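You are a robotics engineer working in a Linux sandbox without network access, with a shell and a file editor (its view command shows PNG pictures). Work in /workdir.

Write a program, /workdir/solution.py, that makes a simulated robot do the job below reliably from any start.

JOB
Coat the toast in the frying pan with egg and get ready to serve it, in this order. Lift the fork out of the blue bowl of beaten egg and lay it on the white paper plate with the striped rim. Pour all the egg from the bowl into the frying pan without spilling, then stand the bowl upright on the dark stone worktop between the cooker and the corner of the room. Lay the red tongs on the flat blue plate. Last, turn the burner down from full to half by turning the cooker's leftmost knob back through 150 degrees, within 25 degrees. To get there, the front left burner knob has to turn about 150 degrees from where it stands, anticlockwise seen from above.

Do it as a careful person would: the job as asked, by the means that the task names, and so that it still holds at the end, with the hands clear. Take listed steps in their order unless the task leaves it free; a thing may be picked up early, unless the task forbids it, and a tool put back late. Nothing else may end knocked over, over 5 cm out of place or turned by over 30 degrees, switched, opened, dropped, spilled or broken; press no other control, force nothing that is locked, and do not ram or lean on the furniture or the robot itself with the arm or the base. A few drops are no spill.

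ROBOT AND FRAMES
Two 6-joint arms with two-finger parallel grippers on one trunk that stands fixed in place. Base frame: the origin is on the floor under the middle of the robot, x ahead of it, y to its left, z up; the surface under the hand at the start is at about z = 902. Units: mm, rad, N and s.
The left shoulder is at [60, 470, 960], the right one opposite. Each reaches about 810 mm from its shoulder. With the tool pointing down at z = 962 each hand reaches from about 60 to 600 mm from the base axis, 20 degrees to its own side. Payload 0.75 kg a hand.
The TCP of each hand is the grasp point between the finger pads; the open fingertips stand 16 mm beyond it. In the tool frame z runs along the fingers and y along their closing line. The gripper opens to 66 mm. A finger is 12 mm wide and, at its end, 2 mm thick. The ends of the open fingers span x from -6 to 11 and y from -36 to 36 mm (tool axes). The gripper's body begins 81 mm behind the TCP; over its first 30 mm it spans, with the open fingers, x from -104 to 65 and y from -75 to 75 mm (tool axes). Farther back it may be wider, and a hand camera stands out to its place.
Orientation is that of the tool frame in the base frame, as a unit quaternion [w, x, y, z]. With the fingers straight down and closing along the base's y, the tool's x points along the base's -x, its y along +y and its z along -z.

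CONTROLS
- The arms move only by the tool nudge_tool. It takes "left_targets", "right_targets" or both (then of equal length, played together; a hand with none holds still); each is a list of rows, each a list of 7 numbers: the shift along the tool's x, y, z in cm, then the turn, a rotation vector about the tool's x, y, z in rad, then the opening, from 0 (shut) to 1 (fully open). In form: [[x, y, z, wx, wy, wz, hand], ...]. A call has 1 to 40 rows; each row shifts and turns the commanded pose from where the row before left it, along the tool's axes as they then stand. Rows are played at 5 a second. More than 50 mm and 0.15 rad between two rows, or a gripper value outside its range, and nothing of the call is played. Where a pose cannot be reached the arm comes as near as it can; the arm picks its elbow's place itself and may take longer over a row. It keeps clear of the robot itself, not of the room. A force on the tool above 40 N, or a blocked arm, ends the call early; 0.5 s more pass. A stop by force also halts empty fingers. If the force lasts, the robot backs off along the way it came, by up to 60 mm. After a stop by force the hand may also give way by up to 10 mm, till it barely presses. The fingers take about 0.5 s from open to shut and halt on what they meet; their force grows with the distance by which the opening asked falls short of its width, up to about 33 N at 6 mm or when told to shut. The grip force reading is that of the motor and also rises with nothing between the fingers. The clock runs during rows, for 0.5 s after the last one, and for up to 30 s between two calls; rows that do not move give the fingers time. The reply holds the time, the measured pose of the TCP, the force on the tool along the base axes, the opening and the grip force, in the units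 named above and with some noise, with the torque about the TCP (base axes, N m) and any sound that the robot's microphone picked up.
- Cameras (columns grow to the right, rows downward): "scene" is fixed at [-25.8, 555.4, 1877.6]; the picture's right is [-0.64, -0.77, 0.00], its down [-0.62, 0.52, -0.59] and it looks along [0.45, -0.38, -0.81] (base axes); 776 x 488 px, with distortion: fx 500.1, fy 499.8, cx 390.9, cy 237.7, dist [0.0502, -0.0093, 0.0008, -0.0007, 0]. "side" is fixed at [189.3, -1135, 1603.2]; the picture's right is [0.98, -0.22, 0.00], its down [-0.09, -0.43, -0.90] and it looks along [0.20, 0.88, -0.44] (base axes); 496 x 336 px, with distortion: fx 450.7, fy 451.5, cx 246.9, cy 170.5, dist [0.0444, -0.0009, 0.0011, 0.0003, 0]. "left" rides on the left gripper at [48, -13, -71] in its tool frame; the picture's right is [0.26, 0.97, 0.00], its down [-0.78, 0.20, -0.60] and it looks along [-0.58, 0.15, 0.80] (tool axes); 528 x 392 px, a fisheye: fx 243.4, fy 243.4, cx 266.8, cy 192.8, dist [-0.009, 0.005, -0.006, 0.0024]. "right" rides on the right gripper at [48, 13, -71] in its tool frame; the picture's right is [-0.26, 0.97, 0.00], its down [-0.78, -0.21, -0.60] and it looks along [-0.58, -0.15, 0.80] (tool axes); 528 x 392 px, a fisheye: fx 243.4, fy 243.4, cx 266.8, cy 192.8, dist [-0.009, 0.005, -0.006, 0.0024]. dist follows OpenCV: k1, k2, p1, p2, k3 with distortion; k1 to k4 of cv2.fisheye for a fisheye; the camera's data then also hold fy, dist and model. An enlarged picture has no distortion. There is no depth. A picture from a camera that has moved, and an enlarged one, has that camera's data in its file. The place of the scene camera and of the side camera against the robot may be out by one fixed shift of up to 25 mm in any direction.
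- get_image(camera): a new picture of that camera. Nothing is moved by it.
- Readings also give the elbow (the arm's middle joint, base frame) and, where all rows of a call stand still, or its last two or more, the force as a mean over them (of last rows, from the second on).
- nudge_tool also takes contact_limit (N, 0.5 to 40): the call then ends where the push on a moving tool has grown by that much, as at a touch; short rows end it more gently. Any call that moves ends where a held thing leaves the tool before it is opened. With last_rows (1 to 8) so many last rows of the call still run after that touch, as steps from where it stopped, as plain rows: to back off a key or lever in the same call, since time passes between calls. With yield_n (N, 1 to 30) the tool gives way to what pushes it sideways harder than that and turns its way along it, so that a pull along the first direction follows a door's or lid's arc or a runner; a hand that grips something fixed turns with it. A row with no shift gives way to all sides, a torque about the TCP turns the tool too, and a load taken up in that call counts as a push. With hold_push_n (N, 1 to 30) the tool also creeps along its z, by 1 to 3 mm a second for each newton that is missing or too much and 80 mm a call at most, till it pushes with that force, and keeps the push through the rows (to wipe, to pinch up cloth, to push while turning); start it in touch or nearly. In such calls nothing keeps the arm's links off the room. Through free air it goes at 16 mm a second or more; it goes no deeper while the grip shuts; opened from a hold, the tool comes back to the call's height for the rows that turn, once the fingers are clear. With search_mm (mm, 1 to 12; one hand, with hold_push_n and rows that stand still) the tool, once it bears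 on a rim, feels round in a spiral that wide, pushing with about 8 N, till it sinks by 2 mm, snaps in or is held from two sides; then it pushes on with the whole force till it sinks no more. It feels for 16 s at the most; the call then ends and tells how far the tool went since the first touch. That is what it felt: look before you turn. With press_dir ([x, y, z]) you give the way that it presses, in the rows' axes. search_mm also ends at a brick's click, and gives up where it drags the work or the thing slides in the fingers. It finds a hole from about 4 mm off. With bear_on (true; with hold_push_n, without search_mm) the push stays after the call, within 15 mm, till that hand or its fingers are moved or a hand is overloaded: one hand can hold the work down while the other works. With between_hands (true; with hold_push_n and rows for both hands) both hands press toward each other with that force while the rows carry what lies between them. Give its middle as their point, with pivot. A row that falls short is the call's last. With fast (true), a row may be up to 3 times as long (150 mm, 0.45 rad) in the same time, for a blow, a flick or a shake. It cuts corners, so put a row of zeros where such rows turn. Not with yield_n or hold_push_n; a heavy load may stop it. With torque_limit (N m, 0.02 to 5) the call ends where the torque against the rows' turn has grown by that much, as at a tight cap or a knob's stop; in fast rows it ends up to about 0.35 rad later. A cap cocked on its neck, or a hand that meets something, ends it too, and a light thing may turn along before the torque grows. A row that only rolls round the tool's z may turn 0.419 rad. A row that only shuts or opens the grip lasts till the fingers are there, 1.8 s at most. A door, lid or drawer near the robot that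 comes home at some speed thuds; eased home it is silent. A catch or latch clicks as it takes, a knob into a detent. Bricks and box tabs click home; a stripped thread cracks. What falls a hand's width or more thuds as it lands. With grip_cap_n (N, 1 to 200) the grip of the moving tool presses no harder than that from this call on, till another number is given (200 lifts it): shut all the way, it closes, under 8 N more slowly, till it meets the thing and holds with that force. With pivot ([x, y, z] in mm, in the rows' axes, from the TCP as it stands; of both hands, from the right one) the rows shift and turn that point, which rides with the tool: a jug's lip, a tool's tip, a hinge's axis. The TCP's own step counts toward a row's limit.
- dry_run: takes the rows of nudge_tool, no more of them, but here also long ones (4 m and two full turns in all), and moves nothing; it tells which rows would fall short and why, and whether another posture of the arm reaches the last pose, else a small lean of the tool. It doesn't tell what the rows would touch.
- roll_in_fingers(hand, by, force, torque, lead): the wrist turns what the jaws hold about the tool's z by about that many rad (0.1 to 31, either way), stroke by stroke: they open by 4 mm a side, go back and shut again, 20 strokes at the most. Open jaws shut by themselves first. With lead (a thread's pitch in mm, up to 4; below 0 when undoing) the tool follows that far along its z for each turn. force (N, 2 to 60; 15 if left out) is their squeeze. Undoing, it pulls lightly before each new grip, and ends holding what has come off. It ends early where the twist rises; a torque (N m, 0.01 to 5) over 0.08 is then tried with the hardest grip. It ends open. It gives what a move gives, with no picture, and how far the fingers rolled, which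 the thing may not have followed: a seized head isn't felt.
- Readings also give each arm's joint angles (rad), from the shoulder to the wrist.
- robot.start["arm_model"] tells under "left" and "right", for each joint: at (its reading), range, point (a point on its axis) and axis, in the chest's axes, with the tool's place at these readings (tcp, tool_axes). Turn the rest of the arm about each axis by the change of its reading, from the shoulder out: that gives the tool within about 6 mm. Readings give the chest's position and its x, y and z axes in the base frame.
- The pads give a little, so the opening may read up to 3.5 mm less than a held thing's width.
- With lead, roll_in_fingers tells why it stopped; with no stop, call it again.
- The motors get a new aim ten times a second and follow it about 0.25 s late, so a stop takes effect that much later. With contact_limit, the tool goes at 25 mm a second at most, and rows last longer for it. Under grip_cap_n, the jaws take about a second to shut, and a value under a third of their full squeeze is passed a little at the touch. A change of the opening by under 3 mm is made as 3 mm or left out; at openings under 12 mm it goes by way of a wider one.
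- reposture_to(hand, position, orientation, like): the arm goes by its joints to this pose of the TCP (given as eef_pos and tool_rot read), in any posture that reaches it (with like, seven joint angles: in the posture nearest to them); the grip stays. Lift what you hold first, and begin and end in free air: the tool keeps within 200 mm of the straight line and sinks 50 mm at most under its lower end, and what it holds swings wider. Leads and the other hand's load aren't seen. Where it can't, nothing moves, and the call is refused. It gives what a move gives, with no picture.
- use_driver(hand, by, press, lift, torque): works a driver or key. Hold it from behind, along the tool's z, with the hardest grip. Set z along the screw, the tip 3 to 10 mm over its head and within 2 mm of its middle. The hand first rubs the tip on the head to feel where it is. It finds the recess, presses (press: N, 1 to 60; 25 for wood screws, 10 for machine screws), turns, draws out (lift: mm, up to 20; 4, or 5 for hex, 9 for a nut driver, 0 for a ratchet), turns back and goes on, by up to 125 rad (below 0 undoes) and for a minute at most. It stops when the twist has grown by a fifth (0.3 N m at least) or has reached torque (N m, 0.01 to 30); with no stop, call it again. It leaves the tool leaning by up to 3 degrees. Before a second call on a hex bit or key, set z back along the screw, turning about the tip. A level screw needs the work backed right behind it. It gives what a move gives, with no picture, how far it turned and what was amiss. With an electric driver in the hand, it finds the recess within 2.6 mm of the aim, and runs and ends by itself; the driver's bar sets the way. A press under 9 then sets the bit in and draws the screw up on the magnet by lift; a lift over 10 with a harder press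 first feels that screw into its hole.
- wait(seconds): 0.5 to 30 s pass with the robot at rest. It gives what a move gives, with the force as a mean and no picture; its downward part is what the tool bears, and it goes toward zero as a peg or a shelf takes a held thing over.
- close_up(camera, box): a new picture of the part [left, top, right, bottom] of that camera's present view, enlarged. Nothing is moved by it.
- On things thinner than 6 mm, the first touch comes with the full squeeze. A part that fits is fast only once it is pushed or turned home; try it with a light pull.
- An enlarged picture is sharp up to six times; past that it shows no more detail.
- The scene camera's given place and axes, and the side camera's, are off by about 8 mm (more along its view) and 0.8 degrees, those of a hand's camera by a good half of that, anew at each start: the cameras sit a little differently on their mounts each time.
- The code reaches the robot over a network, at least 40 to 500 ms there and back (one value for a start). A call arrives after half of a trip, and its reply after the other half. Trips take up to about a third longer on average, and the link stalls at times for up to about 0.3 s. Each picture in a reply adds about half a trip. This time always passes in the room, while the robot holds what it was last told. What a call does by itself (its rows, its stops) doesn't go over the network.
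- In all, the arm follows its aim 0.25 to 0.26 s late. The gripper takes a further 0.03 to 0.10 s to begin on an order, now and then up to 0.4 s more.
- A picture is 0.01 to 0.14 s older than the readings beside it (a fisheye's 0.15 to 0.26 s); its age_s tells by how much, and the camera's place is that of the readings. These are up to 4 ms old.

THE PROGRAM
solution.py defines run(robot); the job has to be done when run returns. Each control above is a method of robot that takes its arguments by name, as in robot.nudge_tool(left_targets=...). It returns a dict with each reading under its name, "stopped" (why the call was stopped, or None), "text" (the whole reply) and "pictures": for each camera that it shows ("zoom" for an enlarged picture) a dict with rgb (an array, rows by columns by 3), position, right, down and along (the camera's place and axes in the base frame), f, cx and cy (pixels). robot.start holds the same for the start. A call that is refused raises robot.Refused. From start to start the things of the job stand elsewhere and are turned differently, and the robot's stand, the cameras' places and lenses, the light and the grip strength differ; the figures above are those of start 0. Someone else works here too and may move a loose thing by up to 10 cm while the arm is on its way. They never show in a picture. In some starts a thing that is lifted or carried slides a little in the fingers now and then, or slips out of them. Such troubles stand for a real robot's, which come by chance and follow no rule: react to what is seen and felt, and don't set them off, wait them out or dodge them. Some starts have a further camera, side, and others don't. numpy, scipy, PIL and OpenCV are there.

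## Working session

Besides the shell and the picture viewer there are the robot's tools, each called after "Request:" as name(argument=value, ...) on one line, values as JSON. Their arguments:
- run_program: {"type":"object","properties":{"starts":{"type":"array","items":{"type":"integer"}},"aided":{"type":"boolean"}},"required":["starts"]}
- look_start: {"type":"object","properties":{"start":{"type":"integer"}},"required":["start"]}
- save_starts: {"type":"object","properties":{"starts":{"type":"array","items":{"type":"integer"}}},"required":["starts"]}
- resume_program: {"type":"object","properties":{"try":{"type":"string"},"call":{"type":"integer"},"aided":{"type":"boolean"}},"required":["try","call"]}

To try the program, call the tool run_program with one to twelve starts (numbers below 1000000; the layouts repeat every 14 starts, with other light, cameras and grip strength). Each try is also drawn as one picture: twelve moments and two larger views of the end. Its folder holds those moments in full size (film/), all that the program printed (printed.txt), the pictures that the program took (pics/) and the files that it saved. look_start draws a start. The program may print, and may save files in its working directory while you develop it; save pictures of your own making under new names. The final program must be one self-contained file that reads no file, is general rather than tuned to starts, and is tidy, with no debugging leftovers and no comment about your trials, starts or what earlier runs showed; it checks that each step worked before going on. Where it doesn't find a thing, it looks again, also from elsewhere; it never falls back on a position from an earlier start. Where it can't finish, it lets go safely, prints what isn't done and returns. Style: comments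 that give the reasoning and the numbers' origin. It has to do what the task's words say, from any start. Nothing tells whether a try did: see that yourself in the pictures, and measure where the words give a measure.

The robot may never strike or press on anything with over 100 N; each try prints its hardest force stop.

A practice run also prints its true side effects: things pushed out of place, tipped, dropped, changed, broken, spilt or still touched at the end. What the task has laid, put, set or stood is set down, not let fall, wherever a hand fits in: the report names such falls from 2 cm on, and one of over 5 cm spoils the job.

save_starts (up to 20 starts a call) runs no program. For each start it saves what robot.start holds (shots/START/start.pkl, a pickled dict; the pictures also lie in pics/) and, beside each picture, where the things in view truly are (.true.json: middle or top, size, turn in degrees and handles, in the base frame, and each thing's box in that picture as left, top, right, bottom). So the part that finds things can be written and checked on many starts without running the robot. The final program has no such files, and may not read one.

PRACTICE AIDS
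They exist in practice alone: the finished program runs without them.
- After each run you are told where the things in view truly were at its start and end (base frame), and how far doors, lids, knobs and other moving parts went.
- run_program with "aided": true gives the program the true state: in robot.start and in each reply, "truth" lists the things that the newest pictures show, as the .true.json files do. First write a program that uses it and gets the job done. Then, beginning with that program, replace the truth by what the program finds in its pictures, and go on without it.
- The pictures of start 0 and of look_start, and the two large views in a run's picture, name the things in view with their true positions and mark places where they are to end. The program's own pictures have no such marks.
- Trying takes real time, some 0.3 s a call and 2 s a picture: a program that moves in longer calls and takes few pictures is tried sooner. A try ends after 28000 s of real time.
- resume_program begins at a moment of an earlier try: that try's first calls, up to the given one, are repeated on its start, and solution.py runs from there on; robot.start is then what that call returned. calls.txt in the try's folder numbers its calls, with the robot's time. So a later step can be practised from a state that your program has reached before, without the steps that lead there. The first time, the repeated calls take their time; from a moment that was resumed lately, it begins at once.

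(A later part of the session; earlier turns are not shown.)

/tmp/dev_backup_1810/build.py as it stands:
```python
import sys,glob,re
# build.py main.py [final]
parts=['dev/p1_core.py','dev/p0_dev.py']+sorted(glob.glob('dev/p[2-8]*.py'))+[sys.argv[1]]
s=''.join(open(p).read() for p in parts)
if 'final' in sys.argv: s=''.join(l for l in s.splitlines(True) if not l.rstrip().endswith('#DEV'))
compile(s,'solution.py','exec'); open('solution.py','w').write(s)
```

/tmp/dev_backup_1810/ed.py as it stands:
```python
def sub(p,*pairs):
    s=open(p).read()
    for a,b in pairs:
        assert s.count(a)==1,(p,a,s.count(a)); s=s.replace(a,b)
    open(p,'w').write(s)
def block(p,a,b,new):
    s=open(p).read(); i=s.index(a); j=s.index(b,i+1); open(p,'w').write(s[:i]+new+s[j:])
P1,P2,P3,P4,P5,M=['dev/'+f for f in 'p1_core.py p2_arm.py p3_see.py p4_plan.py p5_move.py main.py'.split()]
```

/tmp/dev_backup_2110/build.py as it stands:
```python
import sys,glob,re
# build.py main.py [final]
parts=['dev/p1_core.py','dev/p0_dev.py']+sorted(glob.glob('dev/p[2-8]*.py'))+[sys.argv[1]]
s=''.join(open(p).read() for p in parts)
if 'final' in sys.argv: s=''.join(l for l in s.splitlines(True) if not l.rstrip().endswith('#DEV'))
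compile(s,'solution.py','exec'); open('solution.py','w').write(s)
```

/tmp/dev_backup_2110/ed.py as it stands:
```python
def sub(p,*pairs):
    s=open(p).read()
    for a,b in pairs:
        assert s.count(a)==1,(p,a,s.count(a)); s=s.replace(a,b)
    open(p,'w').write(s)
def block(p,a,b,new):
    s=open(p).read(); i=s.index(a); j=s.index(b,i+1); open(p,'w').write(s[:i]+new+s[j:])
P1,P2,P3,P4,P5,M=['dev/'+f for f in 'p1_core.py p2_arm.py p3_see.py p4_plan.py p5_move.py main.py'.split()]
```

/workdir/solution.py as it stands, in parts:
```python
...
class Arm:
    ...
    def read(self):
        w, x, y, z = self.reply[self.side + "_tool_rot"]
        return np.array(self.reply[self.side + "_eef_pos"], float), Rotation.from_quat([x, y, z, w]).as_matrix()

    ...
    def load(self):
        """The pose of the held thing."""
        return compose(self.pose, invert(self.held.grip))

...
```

View /tmp/m.png

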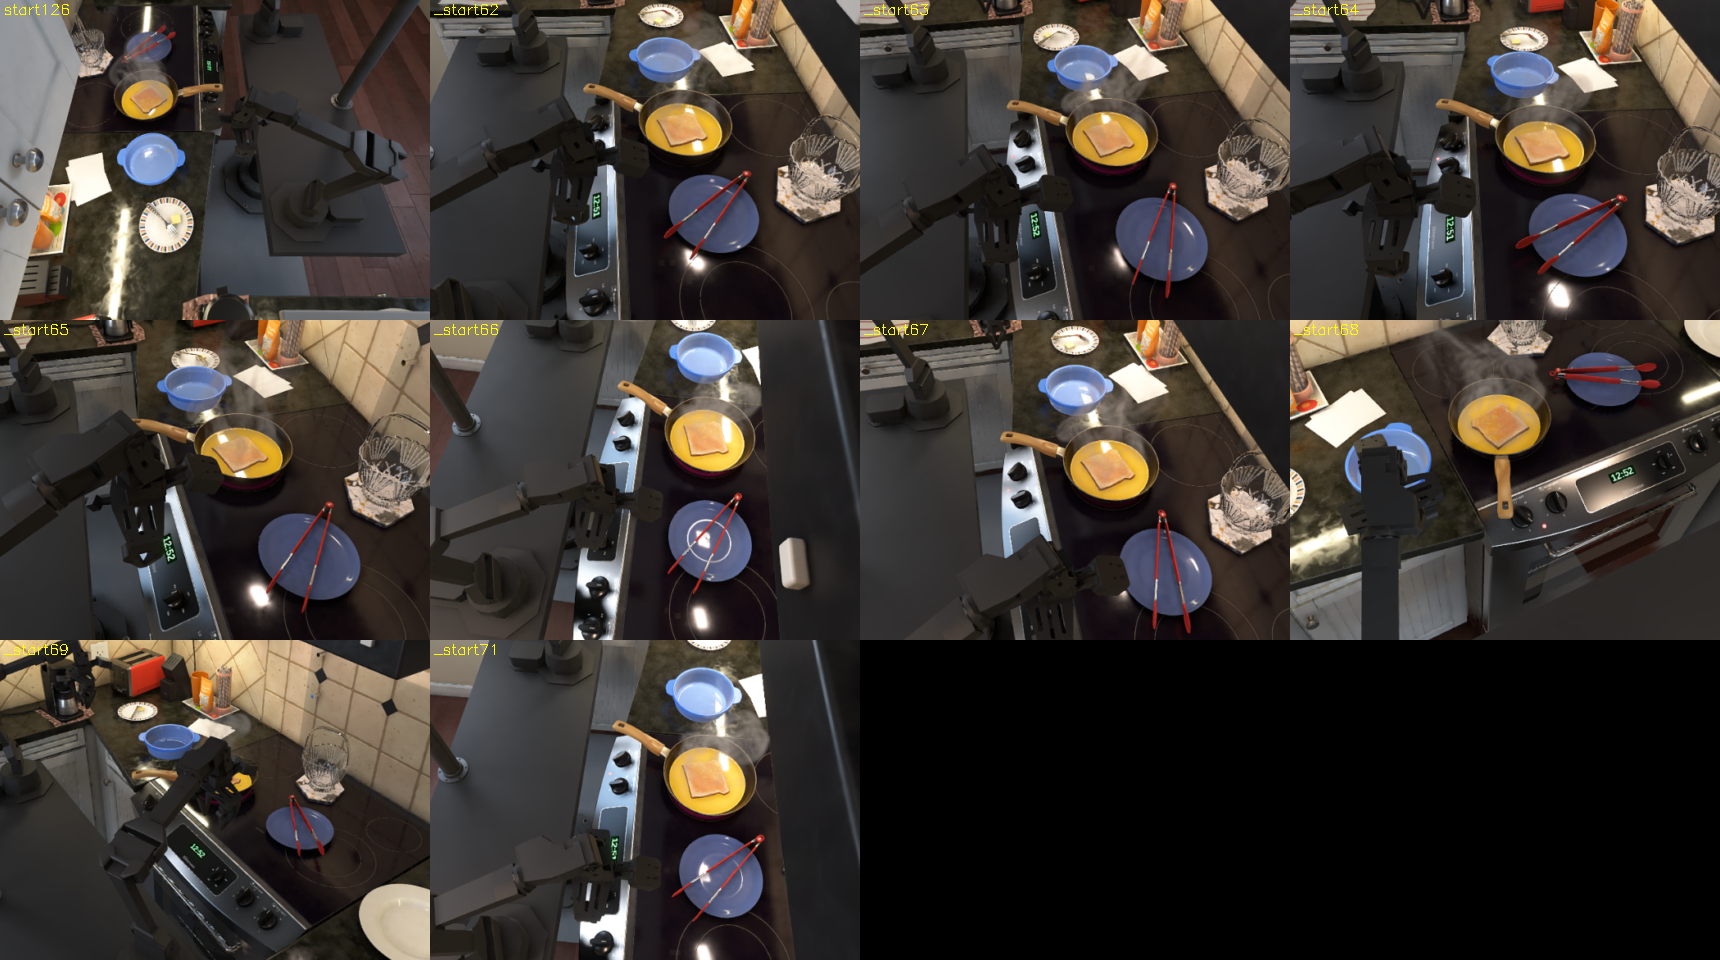

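```bash
cd /workdir && python3 - <<'E'
import json,glob
for s in (0,1,3):
    for f in glob.glob(f'shots/{s}/pics/*scene.true.json'):
        for t in json.load(open(f))['things']:
            if 'worktop' in t['name']: print(s,t)
E
grep -n -i -E "trial|earlier run|start [0-9]|layout|practice|debug|todo|open\(|pickle|import " solution.py | cut -c1-150; cmp solution.py runs/033_start62/solution.py && echo same; sed -n '/^def run/,$p' solution.py; python3 - <<'E'
import re
s=open('/workdir/solution.py').read()
print(re.findall(r'\n{4,}',s), s[-60:].encode()[-12:])
E
python3 -m pyflakes solution.py 2>&1 | head -5
```

```text
0 {'name': 'corner worktop', 'top': [700.0, 460.0, 914.0], 'size': [520.0, 540.0], 'yaw': -90.0, 'box': [-21, 150, 402, 497]}
1 {'name': 'corner worktop', 'top': [650.0, 410.0, 914.0], 'size': [520.0, 540.0], 'yaw': -90.0, 'box': [175, 22, 595, 210]}
3 {'name': 'corner worktop', 'top': [700.0, 410.0, 914.0], 'size': [520.0, 540.0], 'yaw': -90.0, 'box': [-21, 6, 503, 265]}
8:from contextlib import suppress
9:from types import SimpleNamespace
11:import cv2
12:import numpy as np
13:import scipy.sparse as sparse
14:from scipy import ndimage
15:from scipy.optimize import least_squares
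16:from scipy.sparse.linalg import spsolve
17:from scipy.spatial import cKDTree
18:from scipy.spatial.transform import Rotation
805:    that covers most of that with none beside it, and in which it could rest. It is sought by ever finer random trials.
same
def run(robot):
    left, right, room = Arm(robot, "left"), Arm(robot, "right"), Room()
    troubles = Failed, Slipped, robot.Refused, ValueError, cv2.error  # the last two: a fit on a hopeless picture
    for number, (name, step) in enumerate(STEPS):
        try:
            step(left, right, room)
        except troubles as trouble:
            print(f"Stopped while {name}: {trouble}.")
            print("Not done:", "; ".join(name for name, _ in STEPS[number:]))
            break
    for arm in left, right:
        try:
            let_go(arm, room)
        except troubles as trouble:
            print(f"The {arm.side} hand could not be taken clear: {trouble}")
[] b'{trouble}")\n'
python3.13: No module named pyflakes
```

```bash
cd /workdir && python3 - <<'E'
exec(open('dev/ed.py').read())
sub(P3,('It is sought by ever finer random trials.','It is found by an ever finer random search.'))
E
python3 dev/build.py dev/main.py final; awk 'length>120' solution.py; diff solution.py /tmp/final_033.py
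```

```text
    that covers most of that with none beside it, and in which it could rest. It is found by an ever finer random search.
805c805
<     that covers most of that with none beside it, and in which it could rest. It is found by an ever finer random search.
---
>     that covers most of that with none beside it, and in which it could rest. It is sought by ever finer random trials.
```

```bash
cd /workdir && python3 - <<'E'
exec(open('dev/ed.py').read())
sub(P3,('It is found by an ever finer random search.','An ever finer random search finds it.'))
E
python3 dev/build.py dev/main.py final; awk 'length>120' solution.py; diff solution.py /tmp/final_033.py; cp solution.py /tmp/final_034.py
```

```text
805c805
<     that covers most of that with none beside it, and in which it could rest. An ever finer random search finds it.
---
>     that covers most of that with none beside it, and in which it could rest. It is sought by ever finer random trials.
```

Request:
run_program(starts=[72,73,74,75,76,77,78,79,80,82,83,140])

```text
start 72: the program ran to its end; ended at 293 s after 153 calls; force stops 0; side effects: none; picture: runs/034_start72/film.png
truly, at the start (base frame, mm): salad fork middle [514.0, 267.0, 930.0], turned -6.0 degrees; paper plate middle [459.0, 484.0, 923.0], turned -175.0 degrees; plastic bowl middle [515.0, 266.0, 943.0], turned -16.0 degrees; frying pan middle [466.0, 25.0, 955.0], turned 155.0 degrees; corner worktop top [650.0, 410.0, 914.0], turned -90.0 degrees; tongs middle [415.0, -285.0, 929.0], turned -90.0 degrees; side plate middle [581.0, -330.0, 924.0], turned -9.0 degrees; front left burner knob middle [300.0, 52.0, 901.0], turned to 300.0 degrees (shut 0.0, open 300.0); rear right burner knob middle [300.0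, -443.0, 901.0], turned to 0.0 degrees (shut 0.0, open 300.0); front right burner knob middle [300.0, -532.0, 901.0], turned to 0.0 degrees (shut 0.0, open 300.0); oven dial middle [289.0, -335.0, 899.0], turned to 0.0 degrees (shut 0.0, open 280.0); rear left burner knob middle [300.0, -37.0, 901.0], turned to 0.0 degrees (shut 0.0, open 300.0)
truly, at the end (base frame, mm): salad fork middle [447.0, 499.0, 936.0], turned -45.0 degrees; paper plate middle [459.0, 484.0, 923.0], turned -175.0 degrees; plastic bowl middle [517.0, 258.0, 943.0], turned -19.0 degrees; frying pan middle [466.0, 25.0, 955.0], turned 155.0 degrees; corner worktop top [650.0, 410.0, 914.0], turned -90.0 degrees; tongs middle [593.0, -335.0, 946.0], turned -105.0 degrees; side plate middle [581.0, -330.0, 924.0], turned -9.0 degrees; front left burner knob middle [300.0, 52.0, 901.0], turned to 150.6 degrees (shut 0.0, open 300.0); oven dial middle [289.0, -335.0, 899.0], turned to 0.0 degrees (shut 0.0, open 280.0); rear right burner knob middle [300.0, -443.0, 901.0], turned to 0.0 degrees (shut 0.0, open 300.0); front right burner knob middle [300.0, -532.0, 901.0], turned to 0.0 degrees (shut 0.0, open 300.0); butter pat middle [484.0, 505.0, 921.0]; coffee maker lid middle [314.0, 744.0, 1143.0], turned to -0.0 degrees (shut 0.0, open 95.0); steel carafe middle [326.0, 734.0, 980.0], turned -32.0 degrees; rear left burner knob middle [300.0, -37.0, 901.0], turned to 0.0 degrees (shut 0.0, open 300.0); coffee maker middle [306.0, 785.0, 1026.0], turned 10.0 degrees
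truly, parts that move: front left burner knob turns from 0 (shut) to 300 (open) degrees: 300 at the start, 150.6 to 300 on the way, 150.6 at the end; rear right burner knob turns from 0 (shut) to 300 (open) degrees: 0 at the start, 0 to 0 on the way, 0 at the end; front right burner knob turns from 0 (shut) to 300 (open) degrees: 0 at the start, 0 to 0 on the way, 0 at the end; oven dial turns from 0 (shut) to 280 (open) degrees: 0 at the start, 0 to 0 on the way, 0 at the end; rear left burner knob turns from 0 (shut) to 300 (open) degrees: 0 at the start, 0 to 0 on the way, 0 at the end; coffee maker lid turns from 0 (shut) to 95 (open) degrees: -0 at the start, -0 to -0 on the way, -0 at the end; coffee maker switch slides from 0 (shut) to 16 (open) mm: 0 at the start, 0 to 0 on the way, 0 at the end; right browning dial turns from 0 (shut) to 250 (open) degrees: 100 at the start, 100 to 100 on the way, 100 at the end

start 73: the program ran to its end; ended at 274 s after 148 calls; force stops 0; side effects: none; picture: runs/034_start73/film.png
truly, at the start (base frame, mm): salad fork middle [564.0, 267.0, 930.0], turned -6.0 degrees; paper plate middle [536.0, 539.0, 923.0], turned 93.0 degrees; plastic bowl middle [565.0, 266.0, 943.0], turned -16.0 degrees; frying pan middle [516.0, 25.0, 955.0], turned 155.0 degrees; corner worktop top [700.0, 410.0, 914.0], turned -90.0 degrees; tongs middle [465.0, -285.0, 929.0], turned -90.0 degrees; side plate middle [608.0, -330.0, 924.0], turned -93.0 degrees; front left burner knob middle [350.0, 52.0, 901.0], turned to 300.0 degrees (shut 0.0, open 300.0); rear right burner knob middle [350.0, -443.0, 901.0], turned to 0.0 degrees (shut 0.0, open 300.0); front right burner knob middle [350.0, -532.0,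 901.0], turned to 0.0 degrees (shut 0.0, open 300.0); oven dial middle [339.0, -335.0, 899.0], turned to 0.0 degrees (shut 0.0, open 280.0); rear left burner knob middle [350.0, -37.0, 901.0], turned to 0.0 degrees (shut 0.0, open 300.0)
truly, at the end (base frame, mm): salad fork middle [520.0, 536.0, 936.0], turned 16.0 degrees; paper plate middle [536.0, 539.0, 923.0], turned 93.0 degrees; plastic bowl middle [576.0, 283.0, 943.0], turned -1.0 degrees; frying pan middle [516.0, 25.0, 955.0], turned 156.0 degrees; corner worktop top [700.0, 410.0, 914.0], turned -90.0 degrees; tongs middle [617.0, -342.0, 946.0], turned -136.0 degrees; side plate middle [608.0, -330.0, 924.0], turned -93.0 degrees; front left burner knob middle [350.0, 52.0, 901.0], turned to 149.3 degrees (shut 0.0, open 300.0); oven dial middle [339.0, -335.0, 899.0], turned to 0.0 degrees (shut 0.0, open 280.0); rear right burner knob middle [350.0, -443.0, 901.0], turned to 0.0 degrees (shut 0.0, open 300.0); front right burner knob middle [350.0, -532.0, 901.0], turned to 0.0 degrees (shut 0.0, open 300.0); coffee maker switch middle [366.0, 688.0, 1126.0], slid to 0.0 (shut 0.0, open 16.0); butter pat middle [556.0, 513.0, 921.0]; coffee maker lid middle [364.0, 744.0, 1143.0], turned to -0.0 degrees (shut 0.0, open 95.0); steel carafe middle [376.0, 734.0, 980.0], turned -32.0 degrees; rear left burner knob middle [350.0, -37.0, 901.0], turned to 0.0 degrees (shut 0.0, open 300.0)
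truly, parts that move: front left burner knob turns from 0 (shut) to 300 (open) degrees: 300 at the start, 149.3 to 300 on the way, 149.3 at the end; rear right burner knob turns from 0 (shut) to 300 (open) degrees: 0 at the start, 0 to 0 on the way, 0 at the end; front right burner knob turns from 0 (shut) to 300 (open) degrees: 0 at the start, 0 to 0 on the way, 0 at the end; oven dial turns from 0 (shut) to 280 (open) degrees: 0 at the start, 0 to 0 on the way, 0 at the end; rear left burner knob turns from 0 (shut) to 300 (open) degrees: 0 at the start, 0 to 0 on the way, 0 at the end; pan cabinet drawer slides from 0 (shut) to 392 (open) mm: 0 at the start, 0 to 0 on the way, 0 at the end; coffee maker switch slides from 0 (shut) to 16 (open) mm: 0 at the start, 0 to 0 on the way, 0 at the end; coffee maker lid turns from 0 (shut) to 95 (open) degrees: -0 at the start, -0 to -0 on the way, -0 at the end

start 74: the program ran to its end; ended at 308 s after 149 calls; force stops 0; side effects: none; picture: runs/034_start74/film.png
truly, at the start (base frame, mm): salad fork middle [564.0, 267.0, 930.0], turned -6.0 degrees; paper plate middle [584.0, 514.0, 923.0], turned 0.0 degrees; plastic bowl middle [565.0, 266.0, 943.0], turned -16.0 degrees; frying pan middle [516.0, 25.0, 955.0], turned 155.0 degrees; corner worktop top [700.0, 410.0, 914.0], turned -90.0 degrees; tongs middle [465.0, -285.0, 929.0], turned -90.0 degrees; side plate middle [618.0, -324.0, 924.0], turned -95.0 degrees; front left burner knob middle [350.0, 52.0, 901.0], turned to 300.0 degrees (shut 0.0, open 300.0); coffee maker switch middle [366.0, 688.0, 1126.0], slid to 0.0 (shut 0.0, open 16.0); rear right burner knob middle [350.0, -443.0, 901.0], turned to 0.0 degrees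 (shut 0.0, open 300.0); front right burner knob middle [350.0, -532.0, 901.0], turned to 0.0 degrees (shut 0.0, open 300.0); coffee maker lid middle [364.0, 744.0, 1143.0], turned to -0.0 degrees (shut 0.0, open 95.0); oven dial middle [339.0, -335.0, 899.0], turned to 0.0 degrees (shut 0.0, open 280.0); steel carafe middle [376.0, 734.0, 980.0], turned -32.0 degrees; butter pat middle [557.0, 496.0, 921.0]; coffee maker middle [356.0, 785.0, 1026.0], turned 10.0 degrees
truly, at the end (base frame, mm): salad fork middle [575.0, 520.0, 936.0], turned -29.0 degrees; paper plate middle [584.0, 514.0, 923.0], turned 0.0 degrees; plastic bowl middle [574.0, 278.0, 943.0], turned 2.0 degrees; frying pan middle [516.0, 25.0, 955.0], turned 155.0 degrees; corner worktop top [700.0, 410.0, 914.0], turned -90.0 degrees; tongs middle [632.0, -332.0, 946.0], turned -122.0 degrees; side plate middle [618.0, -324.0, 924.0], turned -95.0 degrees; front left burner knob middle [350.0, 52.0, 901.0], turned to 151.5 degrees (shut 0.0, open 300.0); oven dial middle [339.0, -335.0, 899.0], turned to 0.0 degrees (shut 0.0, open 280.0); rear right burner knob middle [350.0, -443.0, 901.0], turned to 0.0 degrees (shut 0.0, open 300.0); front right burner knob middle [350.0, -532.0, 901.0], turned to 0.0 degrees (shut 0.0, open 300.0); coffee maker switch middle [366.0, 688.0, 1126.0], slid to 0.0 (shut 0.0, open 16.0); butter pat middle [558.0, 495.0, 921.0]; coffee maker lid middle [364.0, 744.0, 1143.0], turned to -0.0 degrees (shut 0.0, open 95.0); steel carafe middle [376.0, 734.0, 980.0], turned -32.0 degrees; rear left burner knob middle [350.0, -37.0, 901.0], turned to 0.0 degrees (shut 0.0, open 300.0)
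truly, parts that move: front left burner knob turns from 0 (shut) to 300 (open) degrees: 300 at the start, 151.5 to 300 on the way, 151.5 at the end; coffee maker switch slides from 0 (shut) to 16 (open) mm: 0 at the start, 0 to 0 on the way, 0 at the end; rear right burner knob turns from 0 (shut) to 300 (open) degrees: 0 at the start, 0 to 0 on the way, 0 at the end; front right burner knob turns from 0 (shut) to 300 (open) degrees: 0 at the start, 0 to 0 on the way, 0 at the end; coffee maker lid turns from 0 (shut) to 95 (open) degrees: -0 at the start, -0 to -0 on the way, -0 at the end; oven dial turns from 0 (shut) to 280 (open) degrees: 0 at the start, 0 to 0 on the way, 0 at the end; rear left burner knob turns from 0 (shut) to 300 (open) degrees: 0 at the start, 0 to 0 on the way, 0 at the end; pan cabinet drawer slides from 0 (shut) to 392 (open) mm: 0 at the start, 0 to 0 on the way, 0 at the end

start 75: the program ran to its end; ended at 283 s after 153 calls; force stops 0; side effects: none; picture: runs/034_start75/film.png
truly, at the start (base frame, mm): salad fork middle [564.0, 267.0, 930.0], turned -6.0 degrees; paper plate middle [533.0, 519.0, 923.0], turned 72.0 degrees; plastic bowl middle [565.0, 266.0, 943.0], turned -16.0 degrees; frying pan middle [516.0, 25.0, 955.0], turned 155.0 degrees; corner worktop top [700.0, 410.0, 914.0], turned -90.0 degrees; tongs middle [465.0, -285.0, 929.0], turned -90.0 degrees; side plate middle [620.0, -270.0, 924.0], turned -90.0 degrees; front left burner knob middle [350.0, 52.0, 901.0], turned to 300.0 degrees (shut 0.0, open 300.0); coffee maker switch middle [366.0, 688.0, 1126.0], slid to 0.0 (shut 0.0, open 16.0); rear right burner knob middle [350.0, -443.0, 901.0], turned to 0.0 degrees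 (shut 0.0, open 300.0); front right burner knob middle [350.0, -532.0, 901.0], turned to 0.0 degrees (shut 0.0, open 300.0); coffee maker lid middle [364.0, 744.0, 1143.0], turned to -0.0 degrees (shut 0.0, open 95.0); oven dial middle [339.0, -335.0, 899.0], turned to 0.0 degrees (shut 0.0, open 280.0); steel carafe middle [376.0, 734.0, 980.0], turned -32.0 degrees; butter pat middle [543.0, 488.0, 921.0]; coffee maker middle [356.0, 785.0, 1026.0], turned 10.0 degrees
truly, at the end (base frame, mm): salad fork middle [519.0, 520.0, 936.0], turned 0.0 degrees; paper plate middle [533.0, 519.0, 923.0], turned 72.0 degrees; plastic bowl middle [566.0, 282.0, 943.0], turned -4.0 degrees; frying pan middle [516.0, 25.0, 955.0], turned 155.0 degrees; corner worktop top [700.0, 410.0, 914.0], turned -90.0 degrees; tongs middle [627.0, -281.0, 946.0], turned -135.0 degrees; side plate middle [621.0, -270.0, 924.0], turned -90.0 degrees; front left burner knob middle [350.0, 52.0, 901.0], turned to 151.1 degrees (shut 0.0, open 300.0); oven dial middle [339.0, -335.0, 899.0], turned to 0.0 degrees (shut 0.0, open 280.0); rear right burner knob middle [350.0, -443.0, 901.0], turned to 0.0 degrees (shut 0.0, open 300.0); front right burner knob middle [350.0, -532.0, 901.0], turned to 0.0 degrees (shut 0.0, open 300.0); butter pat middle [543.0, 488.0, 921.0]; coffee maker lid middle [364.0, 744.0, 1143.0], turned to -0.0 degrees (shut 0.0, open 95.0); steel carafe middle [376.0, 734.0, 980.0], turned -32.0 degrees; rear left burner knob middle [350.0, -37.0, 901.0], turned to 0.0 degrees (shut 0.0, open 300.0); coffee maker middle [356.0, 785.0, 1026.0], turned 10.0 degrees
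truly, parts that move: front left burner knob turns from 0 (shut) to 300 (open) degrees: 300 at the start, 151.1 to 300 on the way, 151.1 at the end; coffee maker switch slides from 0 (shut) to 16 (open) mm: 0 at the start, 0 to 0 on the way, 0 at the end; rear right burner knob turns from 0 (shut) to 300 (open) degrees: 0 at the start, 0 to 0 on the way, 0 at the end; front right burner knob turns from 0 (shut) to 300 (open) degrees: 0 at the start, 0 to 0 on the way, 0 at the end; coffee maker lid turns from 0 (shut) to 95 (open) degrees: -0 at the start, -0 to -0 on the way, -0 at the end; oven dial turns from 0 (shut) to 280 (open) degrees: 0 at the start, 0 to 0 on the way, 0 at the end; rear left burner knob turns from 0 (shut) to 300 (open) degrees: 0 at the start, 0 to 0 on the way, 0 at the end; pan cabinet drawer slides from 0 (shut) to 392 (open) mm: 0 at the start, 0 to 0 on the way, 0 at the end

start 76: the program ran to its end; ended at 289 s after 149 calls; force stops 0; side effects: none; picture: runs/034_start76/film.png
truly, at the start (base frame, mm): salad fork middle [514.0, 267.0, 930.0], turned -6.0 degrees; paper plate middle [549.0, 593.0, 923.0], turned 30.0 degrees; plastic bowl middle [515.0, 266.0, 943.0], turned -16.0 degrees; frying pan middle [466.0, 25.0, 955.0], turned 155.0 degrees; corner worktop top [650.0, 410.0, 914.0], turned -90.0 degrees; tongs middle [415.0, -285.0, 929.0], turned -90.0 degrees; side plate middle [570.0, -270.0, 924.0], turned -90.0 degrees; front left burner knob middle [300.0, 52.0, 901.0], turned to 300.0 degrees (shut 0.0, open 300.0); rear right burner knob middle [300.0, -443.0, 901.0], turned to 0.0 degrees (shut 0.0, open 300.0); front right burner knob middle [300.0, -532.0, 901.0], turned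 to 0.0 degrees (shut 0.0, open 300.0); oven dial middle [289.0, -335.0, 899.0], turned to 0.0 degrees (shut 0.0, open 280.0); rear left burner knob middle [300.0, -37.0, 901.0], turned to 0.0 degrees (shut 0.0, open 300.0); buttered toast middle [539.0, -8.0, 926.0]
truly, at the end (base frame, mm): salad fork middle [534.0, 595.0, 936.0], turned 0.0 degrees; paper plate middle [549.0, 593.0, 923.0], turned 30.0 degrees; plastic bowl middle [526.0, 279.0, 943.0], turned -1.0 degrees; frying pan middle [466.0, 25.0, 955.0], turned 156.0 degrees; corner worktop top [650.0, 410.0, 914.0], turned -90.0 degrees; tongs middle [582.0, -280.0, 946.0], turned -136.0 degrees; side plate middle [570.0, -270.0, 924.0], turned -90.0 degrees; front left burner knob middle [300.0, 52.0, 901.0], turned to 150.2 degrees (shut 0.0, open 300.0); oven dial middle [289.0, -335.0, 899.0], turned to 0.0 degrees (shut 0.0, open 280.0); rear right burner knob middle [300.0, -443.0, 901.0], turned to 0.0 degrees (shut 0.0, open 300.0); front right burner knob middle [300.0, -532.0, 901.0], turned to 0.0 degrees (shut 0.0, open 300.0); coffee maker lid middle [314.0, 744.0, 1143.0], turned to -0.0 degrees (shut 0.0, open 95.0); butter pat middle [535.0, 564.0, 921.0]; steel carafe middle [326.0, 734.0, 980.0], turned -32.0 degrees; rear left burner knob middle [300.0, -37.0, 901.0], turned to 0.0 degrees (shut 0.0, open 300.0); coffee maker middle [306.0, 785.0, 1026.0], turned 10.0 degrees
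truly, parts that move: front left burner knob turns from 0 (shut) to 300 (open) degrees: 300 at the start, 150.2 to 300 on the way, 150.2 at the end; rear right burner knob turns from 0 (shut) to 300 (open) degrees: 0 at the start, 0 to 0 on the way, 0 at the end; front right burner knob turns from 0 (shut) to 300 (open) degrees: 0 at the start, 0 to 0 on the way, 0 at the end; oven dial turns from 0 (shut) to 280 (open) degrees: 0 at the start, 0 to 0 on the way, 0 at the end; rear left burner knob turns from 0 (shut) to 300 (open) degrees: 0 at the start, 0 to 0 on the way, 0 at the end; coffee maker lid turns from 0 (shut) to 95 (open) degrees: -0 at the start, -0 to -0 on the way, -0 at the end; coffee maker switch slides from 0 (shut) to 16 (open) mm: 0 at the start, 0 to 0 on the way, 0 at the end; right browning dial turns from 0 (shut) to 250 (open) degrees: 100 at the start, 100 to 100 on the way, 100 at the end

start 77: the program ran to its end; ended at 334 s after 171 calls; force stops 0; side effects: none; picture: runs/034_start77/film.png
truly, at the start (base frame, mm): salad fork middle [564.0, 267.0, 930.0], turned -6.0 degrees; paper plate middle [525.0, 502.0, 923.0], turned -70.0 degrees; plastic bowl middle [565.0, 266.0, 943.0], turned -16.0 degrees; frying pan middle [516.0, 25.0, 955.0], turned 155.0 degrees; corner worktop top [700.0, 410.0, 914.0], turned -90.0 degrees; tongs middle [465.0, -285.0, 929.0], turned -90.0 degrees; side plate middle [629.0, -314.0, 924.0], turned -103.0 degrees; front left burner knob middle [350.0, 52.0, 901.0], turned to 300.0 degrees (shut 0.0, open 300.0); rear right burner knob middle [350.0, -443.0, 901.0], turned to 0.0 degrees (shut 0.0, open 300.0); front right burner knob middle [350.0, -532.0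, 901.0], turned to 0.0 degrees (shut 0.0, open 300.0); oven dial middle [339.0, -335.0, 899.0], turned to 0.0 degrees (shut 0.0, open 280.0); rear left burner knob middle [350.0, -37.0, 901.0], turned to 0.0 degrees (shut 0.0, open 300.0)
truly, at the end (base frame, mm): salad fork middle [516.0, 495.0, 936.0], turned 30.0 degrees; paper plate middle [525.0, 502.0, 923.0], turned -70.0 degrees; plastic bowl middle [575.0, 278.0, 943.0], turned -8.0 degrees; frying pan middle [516.0, 23.0, 955.0], turned 155.0 degrees; corner worktop top [700.0, 410.0, 914.0], turned -90.0 degrees; tongs middle [644.0, -317.0, 946.0], turned -119.0 degrees; side plate middle [630.0, -314.0, 924.0], turned -103.0 degrees; front left burner knob middle [350.0, 52.0, 901.0], turned to 148.3 degrees (shut 0.0, open 300.0); oven dial middle [339.0, -335.0, 899.0], turned to 0.0 degrees (shut 0.0, open 280.0); rear right burner knob middle [350.0, -443.0, 901.0], turned to 0.0 degrees (shut 0.0, open 300.0); front right burner knob middle [350.0, -532.0, 901.0], turned to 0.0 degrees (shut 0.0, open 300.0); coffee maker switch middle [366.0, 688.0, 1126.0], slid to 0.0 (shut 0.0, open 16.0); butter pat middle [499.0, 521.0, 921.0]; coffee maker lid middle [364.0, 744.0, 1143.0], turned to -0.0 degrees (shut 0.0, open 95.0); steel carafe middle [376.0, 734.0, 980.0], turned -32.0 degrees; rear left burner knob middle [350.0, -37.0, 901.0], turned to 0.0 degrees (shut 0.0, open 300.0)
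truly, parts that move: front left burner knob turns from 0 (shut) to 300 (open) degrees: 300 at the start, 148.3 to 300 on the way, 148.3 at the end; rear right burner knob turns from 0 (shut) to 300 (open) degrees: 0 at the start, 0 to 0 on the way, 0 at the end; front right burner knob turns from 0 (shut) to 300 (open) degrees: 0 at the start, 0 to 0 on the way, 0 at the end; oven dial turns from 0 (shut) to 280 (open) degrees: 0 at the start, 0 to 0 on the way, 0 at the end; rear left burner knob turns from 0 (shut) to 300 (open) degrees: 0 at the start, 0 to 0 on the way, 0 at the end; coffee maker switch slides from 0 (shut) to 16 (open) mm: 0 at the start, 0 to 0 on the way, 0 at the end; coffee maker lid turns from 0 (shut) to 95 (open) degrees: -0 at the start, -0 to -0 on the way, -0 at the end; pan cabinet drawer slides from 0 (shut) to 392 (open) mm: 0 at the start, 0 to 0 on the way, 0 at the end
The load has slipped out of the left hand at 159 s.

start 78: the program ran to its end; ended at 284 s after 144 calls; force stops 0; side effects: none; picture: runs/034_start78/film.png
truly, at the start (base frame, mm): salad fork middle [564.0, 317.0, 930.0], turned -6.0 degrees; paper plate middle [612.0, 586.0, 923.0], turned -14.0 degrees; plastic bowl middle [565.0, 316.0, 943.0], turned -16.0 degrees; frying pan middle [516.0, 75.0, 955.0], turned 155.0 degrees; corner worktop top [700.0, 460.0, 914.0], turned -90.0 degrees; tongs middle [465.0, -235.0, 929.0], turned -90.0 degrees; side plate middle [620.0, -220.0, 924.0], turned -90.0 degrees; front left burner knob middle [350.0, 102.0, 901.0], turned to 300.0 degrees (shut 0.0, open 300.0); front right burner knob middle [350.0, -482.0, 901.0], turned to 0.0 degrees (shut 0.0, open 300.0); rear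 right burner knob middle [350.0, -393.0, 901.0], turned to 0.0 degrees (shut 0.0, open 300.0); oven dial middle [339.0, -285.0, 899.0], turned to 0.0 degrees (shut 0.0, open 280.0); rear left burner knob middle [350.0, 13.0, 901.0], turned to 0.0 degrees (shut 0.0, open 300.0)
truly, at the end (base frame, mm): salad fork middle [596.0, 591.0, 936.0], turned -16.0 degrees; paper plate middle [612.0, 586.0, 923.0], turned -14.0 degrees; plastic bowl middle [574.0, 330.0, 943.0], turned -29.0 degrees; frying pan middle [516.0, 75.0, 955.0], turned 155.0 degrees; corner worktop top [700.0, 460.0, 914.0], turned -90.0 degrees; tongs middle [631.0, -229.0, 946.0], turned -137.0 degrees; side plate middle [621.0, -220.0, 924.0], turned -90.0 degrees; front left burner knob middle [350.0, 102.0, 901.0], turned to 149.9 degrees (shut 0.0, open 300.0); rear right burner knob middle [350.0, -393.0, 901.0], turned to 0.0 degrees (shut 0.0, open 300.0); oven dial middle [339.0, -285.0, 899.0], turned to 0.0 degrees (shut 0.0, open 280.0); front right burner knob middle [350.0, -482.0, 901.0], turned to 0.0 degrees (shut 0.0, open 300.0); coffee maker switch middle [366.0, 738.0, 1126.0], slid to 0.0 (shut 0.0, open 16.0); butter pat middle [582.0, 574.0, 921.0]; coffee maker lid middle [364.0, 794.0, 1143.0], turned to -0.0 degrees (shut 0.0, open 95.0); rear left burner knob middle [350.0, 13.0, 901.0], turned to 0.0 degrees (shut 0.0, open 300.0)
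truly, parts that move: front left burner knob turns from 0 (shut) to 300 (open) degrees: 300 at the start, 149.9 to 300 on the way, 149.9 at the end; front right burner knob turns from 0 (shut) to 300 (open) degrees: 0 at the start, 0 to 0 on the way, 0 at the end; rear right burner knob turns from 0 (shut) to 300 (open) degrees: 0 at the start, 0 to 0 on the way, 0 at the end; oven dial turns from 0 (shut) to 280 (open) degrees: 0 at the start, 0 to 0 on the way, 0 at the end; rear left burner knob turns from 0 (shut) to 300 (open) degrees: 0 at the start, 0 to 0 on the way, 0 at the end; coffee maker switch slides from 0 (shut) to 16 (open) mm: 0 at the start, 0 to 0 on the way, 0 at the end; coffee maker lid turns from 0 (shut) to 95 (open) degrees: -0 at the start, -0 to -0 on the way, -0 at the end; right browning dial turns from 0 (shut) to 250 (open) degrees: 100 at the start, 100 to 100 on the way, 100 at the end

start 79: the program ran to its end; ended at 304 s after 148 calls; force stops 0; side effects: none; picture: runs/034_start79/film.png
truly, at the start (base frame, mm): salad fork middle [564.0, 267.0, 930.0], turned -6.0 degrees; paper plate middle [603.0, 486.0, 923.0], turned -175.0 degrees; plastic bowl middle [565.0, 266.0, 943.0], turned -16.0 degrees; frying pan middle [516.0, 25.0, 955.0], turned 155.0 degrees; corner worktop top [700.0, 410.0, 914.0], turned -90.0 degrees; tongs middle [465.0, -285.0, 929.0], turned -90.0 degrees; side plate middle [620.0, -326.0, 924.0], turned -104.0 degrees; front left burner knob middle [350.0, 52.0, 901.0], turned to 300.0 degrees (shut 0.0, open 300.0); rear right burner knob middle [350.0, -443.0, 901.0], turned to 0.0 degrees (shut 0.0, open 300.0); front right burner knob middle [350.0, -532.0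, 901.0], turned to 0.0 degrees (shut 0.0, open 300.0); oven dial middle [339.0, -335.0, 899.0], turned to 0.0 degrees (shut 0.0, open 280.0); rear left burner knob middle [350.0, -37.0, 901.0], turned to 0.0 degrees (shut 0.0, open 300.0)
truly, at the end (base frame, mm): salad fork middle [596.0, 495.0, 936.0], turned -45.0 degrees; paper plate middle [603.0, 486.0, 923.0], turned -175.0 degrees; plastic bowl middle [550.0, 279.0, 943.0], turned -3.0 degrees; frying pan middle [516.0, 25.0, 955.0], turned 156.0 degrees; corner worktop top [700.0, 410.0, 914.0], turned -90.0 degrees; tongs middle [631.0, -337.0, 946.0], turned -136.0 degrees; side plate middle [620.0, -326.0, 924.0], turned -104.0 degrees; front left burner knob middle [350.0, 52.0, 901.0], turned to 151.4 degrees (shut 0.0, open 300.0); oven dial middle [339.0, -335.0, 899.0], turned to 0.0 degrees (shut 0.0, open 280.0); rear right burner knob middle [350.0, -443.0, 901.0], turned to 0.0 degrees (shut 0.0, open 300.0); front right burner knob middle [350.0, -532.0, 901.0], turned to 0.0 degrees (shut 0.0, open 300.0); coffee maker switch middle [366.0, 688.0, 1126.0], slid to 0.0 (shut 0.0, open 16.0); coffee maker lid middle [364.0, 744.0, 1143.0], turned to -0.0 degrees (shut 0.0, open 95.0); steel carafe middle [376.0, 734.0, 980.0], turned -32.0 degrees; rear left burner knob middle [350.0, -37.0, 901.0], turned to 0.0 degrees (shut 0.0, open 300.0); butter pat middle [628.0, 507.0, 921.0]
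truly, parts that move: front left burner knob turns from 0 (shut) to 300 (open) degrees: 300 at the start, 151.4 to 300 on the way, 151.4 at the end; rear right burner knob turns from 0 (shut) to 300 (open) degrees: 0 at the start, 0 to 0 on the way, 0 at the end; front right burner knob turns from 0 (shut) to 300 (open) degrees: 0 at the start, 0 to 0 on the way, 0 at the end; oven dial turns from 0 (shut) to 280 (open) degrees: 0 at the start, 0 to 0 on the way, 0 at the end; rear left burner knob turns from 0 (shut) to 300 (open) degrees: 0 at the start, 0 to 0 on the way, 0 at the end; coffee maker switch slides from 0 (shut) to 16 (open) mm: 0 at the start, 0 to 0 on the way, 0 at the end; coffee maker lid turns from 0 (shut) to 95 (open) degrees: -0 at the start, -0 to -0 on the way, -0 at the end; pan cabinet drawer slides from 0 (shut) to 392 (open) mm: 0 at the start, 0 to 0 on the way, 0 at the end

start 80: the program ran to its end; ended at 299 s after 144 calls; force stops 0; side effects: none; picture: runs/034_start80/film.png
truly, at the start (base frame, mm): salad fork middle [514.0, 267.0, 930.0], turned -6.0 degrees; paper plate middle [480.0, 516.0, 923.0], turned 158.0 degrees; plastic bowl middle [515.0, 266.0, 943.0], turned -16.0 degrees; frying pan middle [466.0, 25.0, 955.0], turned 155.0 degrees; corner worktop top [650.0, 410.0, 914.0], turned -90.0 degrees; tongs middle [415.0, -285.0, 929.0], turned -90.0 degrees; side plate middle [554.0, -302.0, 924.0], turned 93.0 degrees; front left burner knob middle [300.0, 52.0, 901.0], turned to 300.0 degrees (shut 0.0, open 300.0); rear right burner knob middle [300.0, -443.0, 901.0], turned to 0.0 degrees (shut 0.0, open 300.0); front right burner knob middle [300.0, -532.0, 901.0], turned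 to 0.0 degrees (shut 0.0, open 300.0); oven dial middle [289.0, -335.0, 899.0], turned to 0.0 degrees (shut 0.0, open 280.0); rear left burner knob middle [300.0, -37.0, 901.0], turned to 0.0 degrees (shut 0.0, open 300.0); buttered toast middle [539.0, -8.0, 926.0]
truly, at the end (base frame, mm): salad fork middle [473.0, 531.0, 936.0], turned -58.0 degrees; paper plate middle [480.0, 516.0, 923.0], turned 158.0 degrees; plastic bowl middle [518.0, 285.0, 943.0], turned -18.0 degrees; frying pan middle [466.0, 25.0, 955.0], turned 155.0 degrees; corner worktop top [650.0, 410.0, 914.0], turned -90.0 degrees; tongs middle [567.0, -310.0, 946.0], turned -120.0 degrees; side plate middle [554.0, -302.0, 924.0], turned 93.0 degrees; front left burner knob middle [300.0, 52.0, 901.0], turned to 151.0 degrees (shut 0.0, open 300.0); oven dial middle [289.0, -335.0, 899.0], turned to 0.0 degrees (shut 0.0, open 280.0); rear right burner knob middle [300.0, -443.0, 901.0], turned to 0.0 degrees (shut 0.0, open 300.0); front right burner knob middle [300.0, -532.0, 901.0], turned to 0.0 degrees (shut 0.0, open 300.0); coffee maker switch middle [316.0, 688.0, 1126.0], slid to 0.0 (shut 0.0, open 16.0); butter pat middle [512.0, 523.0, 921.0]; coffee maker lid middle [314.0, 744.0, 1143.0], turned to -0.0 degrees (shut 0.0, open 95.0); steel carafe middle [326.0, 734.0, 980.0], turned -32.0 degrees; rear left burner knob middle [300.0, -37.0, 901.0], turned to 0.0 degrees (shut 0.0, open 300.0)
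truly, parts that move: front left burner knob turns from 0 (shut) to 300 (open) degrees: 300 at the start, 151 to 300 on the way, 151 at the end; rear right burner knob turns from 0 (shut) to 300 (open) degrees: 0 at the start, 0 to 0 on the way, 0 at the end; front right burner knob turns from 0 (shut) to 300 (open) degrees: 0 at the start, 0 to 0 on the way, 0 at the end; oven dial turns from 0 (shut) to 280 (open) degrees: 0 at the start, 0 to 0 on the way, 0 at the end; rear left burner knob turns from 0 (shut) to 300 (open) degrees: 0 at the start, 0 to 0 on the way, 0 at the end; pan cabinet drawer slides from 0 (shut) to 392 (open) mm: 0 at the start, 0 to 0 on the way, 0 at the end; coffee maker switch slides from 0 (shut) to 16 (open) mm: 0 at the start, 0 to 0 on the way, 0 at the end; coffee maker lid turns from 0 (shut) to 95 (open) degrees: -0 at the start, -0 to -0 on the way, -0 at the end

start 82: the program ran to its end; ended at 272 s after 146 calls; force stops 0; side effects: none; picture: runs/034_start82/film.png
truly, at the start (base frame, mm): salad fork middle [564.0, 317.0, 930.0], turned -6.0 degrees; paper plate middle [625.0, 598.0, 923.0], turned 61.0 degrees; plastic bowl middle [565.0, 316.0, 943.0], turned -16.0 degrees; frying pan middle [516.0, 75.0, 955.0], turned 155.0 degrees; corner worktop top [700.0, 460.0, 914.0], turned -90.0 degrees; tongs middle [465.0, -235.0, 929.0], turned -90.0 degrees; side plate middle [614.0, -281.0, 924.0], turned -179.0 degrees; front left burner knob middle [350.0, 102.0, 901.0], turned to 300.0 degrees (shut 0.0, open 300.0); front right burner knob middle [350.0, -482.0, 901.0], turned to 0.0 degrees (shut 0.0, open 300.0); rear right burner knob middle [350.0, -393.0, 901.0], turned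 to 0.0 degrees (shut 0.0, open 300.0); oven dial middle [339.0, -285.0, 899.0], turned to 0.0 degrees (shut 0.0, open 280.0); rear left burner knob middle [350.0, 13.0, 901.0], turned to 0.0 degrees (shut 0.0, open 300.0)
truly, at the end (base frame, mm): salad fork middle [611.0, 589.0, 936.0], turned 30.0 degrees; paper plate middle [625.0, 598.0, 923.0], turned 61.0 degrees; plastic bowl middle [571.0, 329.0, 943.0], turned -33.0 degrees; frying pan middle [516.0, 75.0, 955.0], turned 156.0 degrees; corner worktop top [700.0, 460.0, 914.0], turned -90.0 degrees; tongs middle [621.0, -292.0, 946.0], turned -148.0 degrees; side plate middle [615.0, -281.0, 924.0], turned -179.0 degrees; front left burner knob middle [350.0, 102.0, 901.0], turned to 152.2 degrees (shut 0.0, open 300.0); rear right burner knob middle [350.0, -393.0, 901.0], turned to 0.0 degrees (shut 0.0, open 300.0); front right burner knob middle [350.0, -482.0, 901.0], turned to 0.0 degrees (shut 0.0, open 300.0); oven dial middle [339.0, -285.0, 899.0], turned to 0.0 degrees (shut 0.0, open 280.0); coffee maker lid middle [364.0, 794.0, 1143.0], turned to -0.0 degrees (shut 0.0, open 95.0); rear left burner knob middle [350.0, 13.0, 901.0], turned to 0.0 degrees (shut 0.0, open 300.0); butter pat middle [629.0, 566.0, 921.0]
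truly, parts that move: front left burner knob turns from 0 (shut) to 300 (open) degrees: 300 at the start, 152.2 to 300 on the way, 152.2 at the end; front right burner knob turns from 0 (shut) to 300 (open) degrees: 0 at the start, 0 to 0 on the way, 0 at the end; rear right burner knob turns from 0 (shut) to 300 (open) degrees: 0 at the start, 0 to 0 on the way, 0 at the end; oven dial turns from 0 (shut) to 280 (open) degrees: 0 at the start, 0 to 0 on the way, 0 at the end; rear left burner knob turns from 0 (shut) to 300 (open) degrees: 0 at the start, 0 to 0 on the way, 0 at the end; coffee maker lid turns from 0 (shut) to 95 (open) degrees: -0 at the start, -0 to -0 on the way, -0 at the end; coffee maker switch slides from 0 (shut) to 16 (open) mm: 0 at the start, 0 to 0 on the way, 0 at the end; right browning dial turns from 0 (shut) to 250 (open) degrees: 100 at the start, 100 to 100 on the way, 100 at the end

start 83: the program ran to its end; ended at 324 s after 145 calls; force stops 0; side effects: none; picture: runs/034_start83/film.png
truly, at the start (base frame, mm): salad fork middle [564.0, 267.0, 930.0], turned -6.0 degrees; paper plate middle [614.0, 600.0, 923.0], turned -176.0 degrees; plastic bowl middle [565.0, 266.0, 943.0], turned -16.0 degrees; frying pan middle [516.0, 25.0, 955.0], turned 155.0 degrees; corner worktop top [700.0, 410.0, 914.0], turned -90.0 degrees; tongs middle [465.0, -285.0, 929.0], turned -90.0 degrees; side plate middle [642.0, -341.0, 924.0], turned 88.0 degrees; front left burner knob middle [350.0, 52.0, 901.0], turned to 300.0 degrees (shut 0.0, open 300.0); rear right burner knob middle [350.0, -443.0, 901.0], turned to 0.0 degrees (shut 0.0, open 300.0); front right burner knob middle [350.0, -532.0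, 901.0], turned to 0.0 degrees (shut 0.0, open 300.0); oven dial middle [339.0, -335.0, 899.0], turned to 0.0 degrees (shut 0.0, open 280.0); rear left burner knob middle [350.0, -37.0, 901.0], turned to 0.0 degrees (shut 0.0, open 300.0)
truly, at the end (base frame, mm): salad fork middle [604.0, 588.0, 936.0], turned 42.0 degrees; paper plate middle [614.0, 600.0, 923.0], turned -176.0 degrees; plastic bowl middle [572.0, 281.0, 943.0], turned -12.0 degrees; frying pan middle [516.0, 25.0, 955.0], turned 155.0 degrees; corner worktop top [700.0, 410.0, 914.0], turned -90.0 degrees; tongs middle [654.0, -351.0, 946.0], turned -122.0 degrees; side plate middle [642.0, -341.0, 924.0], turned 88.0 degrees; front left burner knob middle [350.0, 52.0, 901.0], turned to 149.8 degrees (shut 0.0, open 300.0); oven dial middle [339.0, -335.0, 899.0], turned to 0.0 degrees (shut 0.0, open 280.0); rear right burner knob middle [350.0, -443.0, 901.0], turned to 0.0 degrees (shut 0.0, open 300.0); front right burner knob middle [350.0, -532.0, 901.0], turned to 0.0 degrees (shut 0.0, open 300.0); coffee maker switch middle [366.0, 688.0, 1126.0], slid to 0.0 (shut 0.0, open 16.0); coffee maker lid middle [364.0, 744.0, 1143.0], turned to -0.0 degrees (shut 0.0, open 95.0); steel carafe middle [376.0, 734.0, 980.0], turned -32.0 degrees; rear left burner knob middle [350.0, -37.0, 901.0], turned to 0.0 degrees (shut 0.0, open 300.0); coffee maker middle [356.0, 785.0, 1026.0], turned 10.0 degrees
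truly, parts that move: front left burner knob turns from 0 (shut) to 300 (open) degrees: 300 at the start, 149.8 to 300 on the way, 149.8 at the end; rear right burner knob turns from 0 (shut) to 300 (open) degrees: 0 at the start, 0 to 0 on the way, 0 at the end; front right burner knob turns from 0 (shut) to 300 (open) degrees: 0 at the start, 0 to 0 on the way, 0 at the end; oven dial turns from 0 (shut) to 280 (open) degrees: 0 at the start, 0 to 0 on the way, 0 at the end; rear left burner knob turns from 0 (shut) to 300 (open) degrees: 0 at the start, 0 to 0 on the way, 0 at the end; pan cabinet drawer slides from 0 (shut) to 392 (open) mm: 0 at the start, 0 to 0 on the way, 0 at the end; coffee maker switch slides from 0 (shut) to 16 (open) mm: 0 at the start, 0 to 0 on the way, 0 at the end; coffee maker lid turns from 0 (shut) to 95 (open) degrees: -0 at the start, -0 to -0 on the way, -0 at the end

start 140: the program ran to its end; ended at 262 s after 141 calls; force stops 0; side effects: none; picture: runs/034_start140/film.png
truly, at the start (base frame, mm): salad fork middle [514.0, 307.0, 930.0], turned -175.0 degrees; paper plate middle [516.0, 536.0, 923.0], turned -8.0 degrees; plastic bowl middle [513.0, 308.0, 943.0], turned 175.0 degrees; frying pan middle [525.0, 45.0, 955.0], turned -179.0 degrees; corner worktop top [700.0, 460.0, 914.0], turned -90.0 degrees; tongs middle [465.0, -235.0, 929.0], turned -90.0 degrees; side plate middle [622.0, -250.0, 924.0], turned 94.0 degrees; front left burner knob middle [350.0, 102.0, 901.0], turned to 300.0 degrees (shut 0.0, open 300.0); front right burner knob middle [350.0, -482.0, 901.0], turned to 0.0 degrees (shut 0.0, open 300.0); rear right burner knob middle [350.0, -393.0, 901.0],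 turned to 0.0 degrees (shut 0.0, open 300.0); oven dial middle [339.0, -285.0, 899.0], turned to 0.0 degrees (shut 0.0, open 280.0); rear left burner knob middle [350.0, 13.0, 901.0], turned to 0.0 degrees (shut 0.0, open 300.0); buttered toast middle [605.0, 47.0, 926.0]
truly, at the end (base frame, mm): salad fork middle [534.0, 526.0, 935.0], turned 149.0 degrees; paper plate middle [516.0, 536.0, 923.0], turned -8.0 degrees; plastic bowl middle [572.0, 330.0, 943.0], turned 178.0 degrees; frying pan middle [525.0, 45.0, 955.0], turned -178.0 degrees; corner worktop top [700.0, 460.0, 914.0], turned -90.0 degrees; tongs middle [629.0, -262.0, 946.0], turned -151.0 degrees; side plate middle [624.0, -249.0, 924.0], turned 94.0 degrees; front left burner knob middle [350.0, 102.0, 901.0], turned to 149.0 degrees (shut 0.0, open 300.0); rear right burner knob middle [350.0, -393.0, 901.0], turned to 0.0 degrees (shut 0.0, open 300.0); oven dial middle [339.0, -285.0, 899.0], turned to 0.0 degrees (shut 0.0, open 280.0); front right burner knob middle [350.0, -482.0, 901.0], turned to 0.0 degrees (shut 0.0, open 300.0); butter pat middle [487.0, 521.0, 921.0]; coffee maker lid middle [364.0, 794.0, 1143.0], turned to -0.0 degrees (shut 0.0, open 95.0); rear left burner knob middle [350.0, 13.0, 901.0], turned to 0.0 degrees (shut 0.0, open 300.0)
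truly, parts that move: front left burner knob turns from 0 (shut) to 300 (open) degrees: 300 at the start, 149 to 300 on the way, 149 at the end; front right burner knob turns from 0 (shut) to 300 (open) degrees: 0 at the start, 0 to 0 on the way, 0 at the end; rear right burner knob turns from 0 (shut) to 300 (open) degrees: 0 at the start, 0 to 0 on the way, 0 at the end; oven dial turns from 0 (shut) to 280 (open) degrees: 0 at the start, 0 to 0 on the way, 0 at the end; rear left burner knob turns from 0 (shut) to 300 (open) degrees: 0 at the start, 0 to 0 on the way, 0 at the end; pan cabinet drawer slides from 0 (shut) to 392 (open) mm: 0 at the start, 0 to 0 on the way, 0 at the end; coffee maker lid turns from 0 (shut) to 95 (open) degrees: -0 at the start, -0 to -0 on the way, -0 at the end; coffee maker switch slides from 0 (shut) to 16 (open) mm: 0 at the start, 0 to 0 on the way, 0 at the end
```

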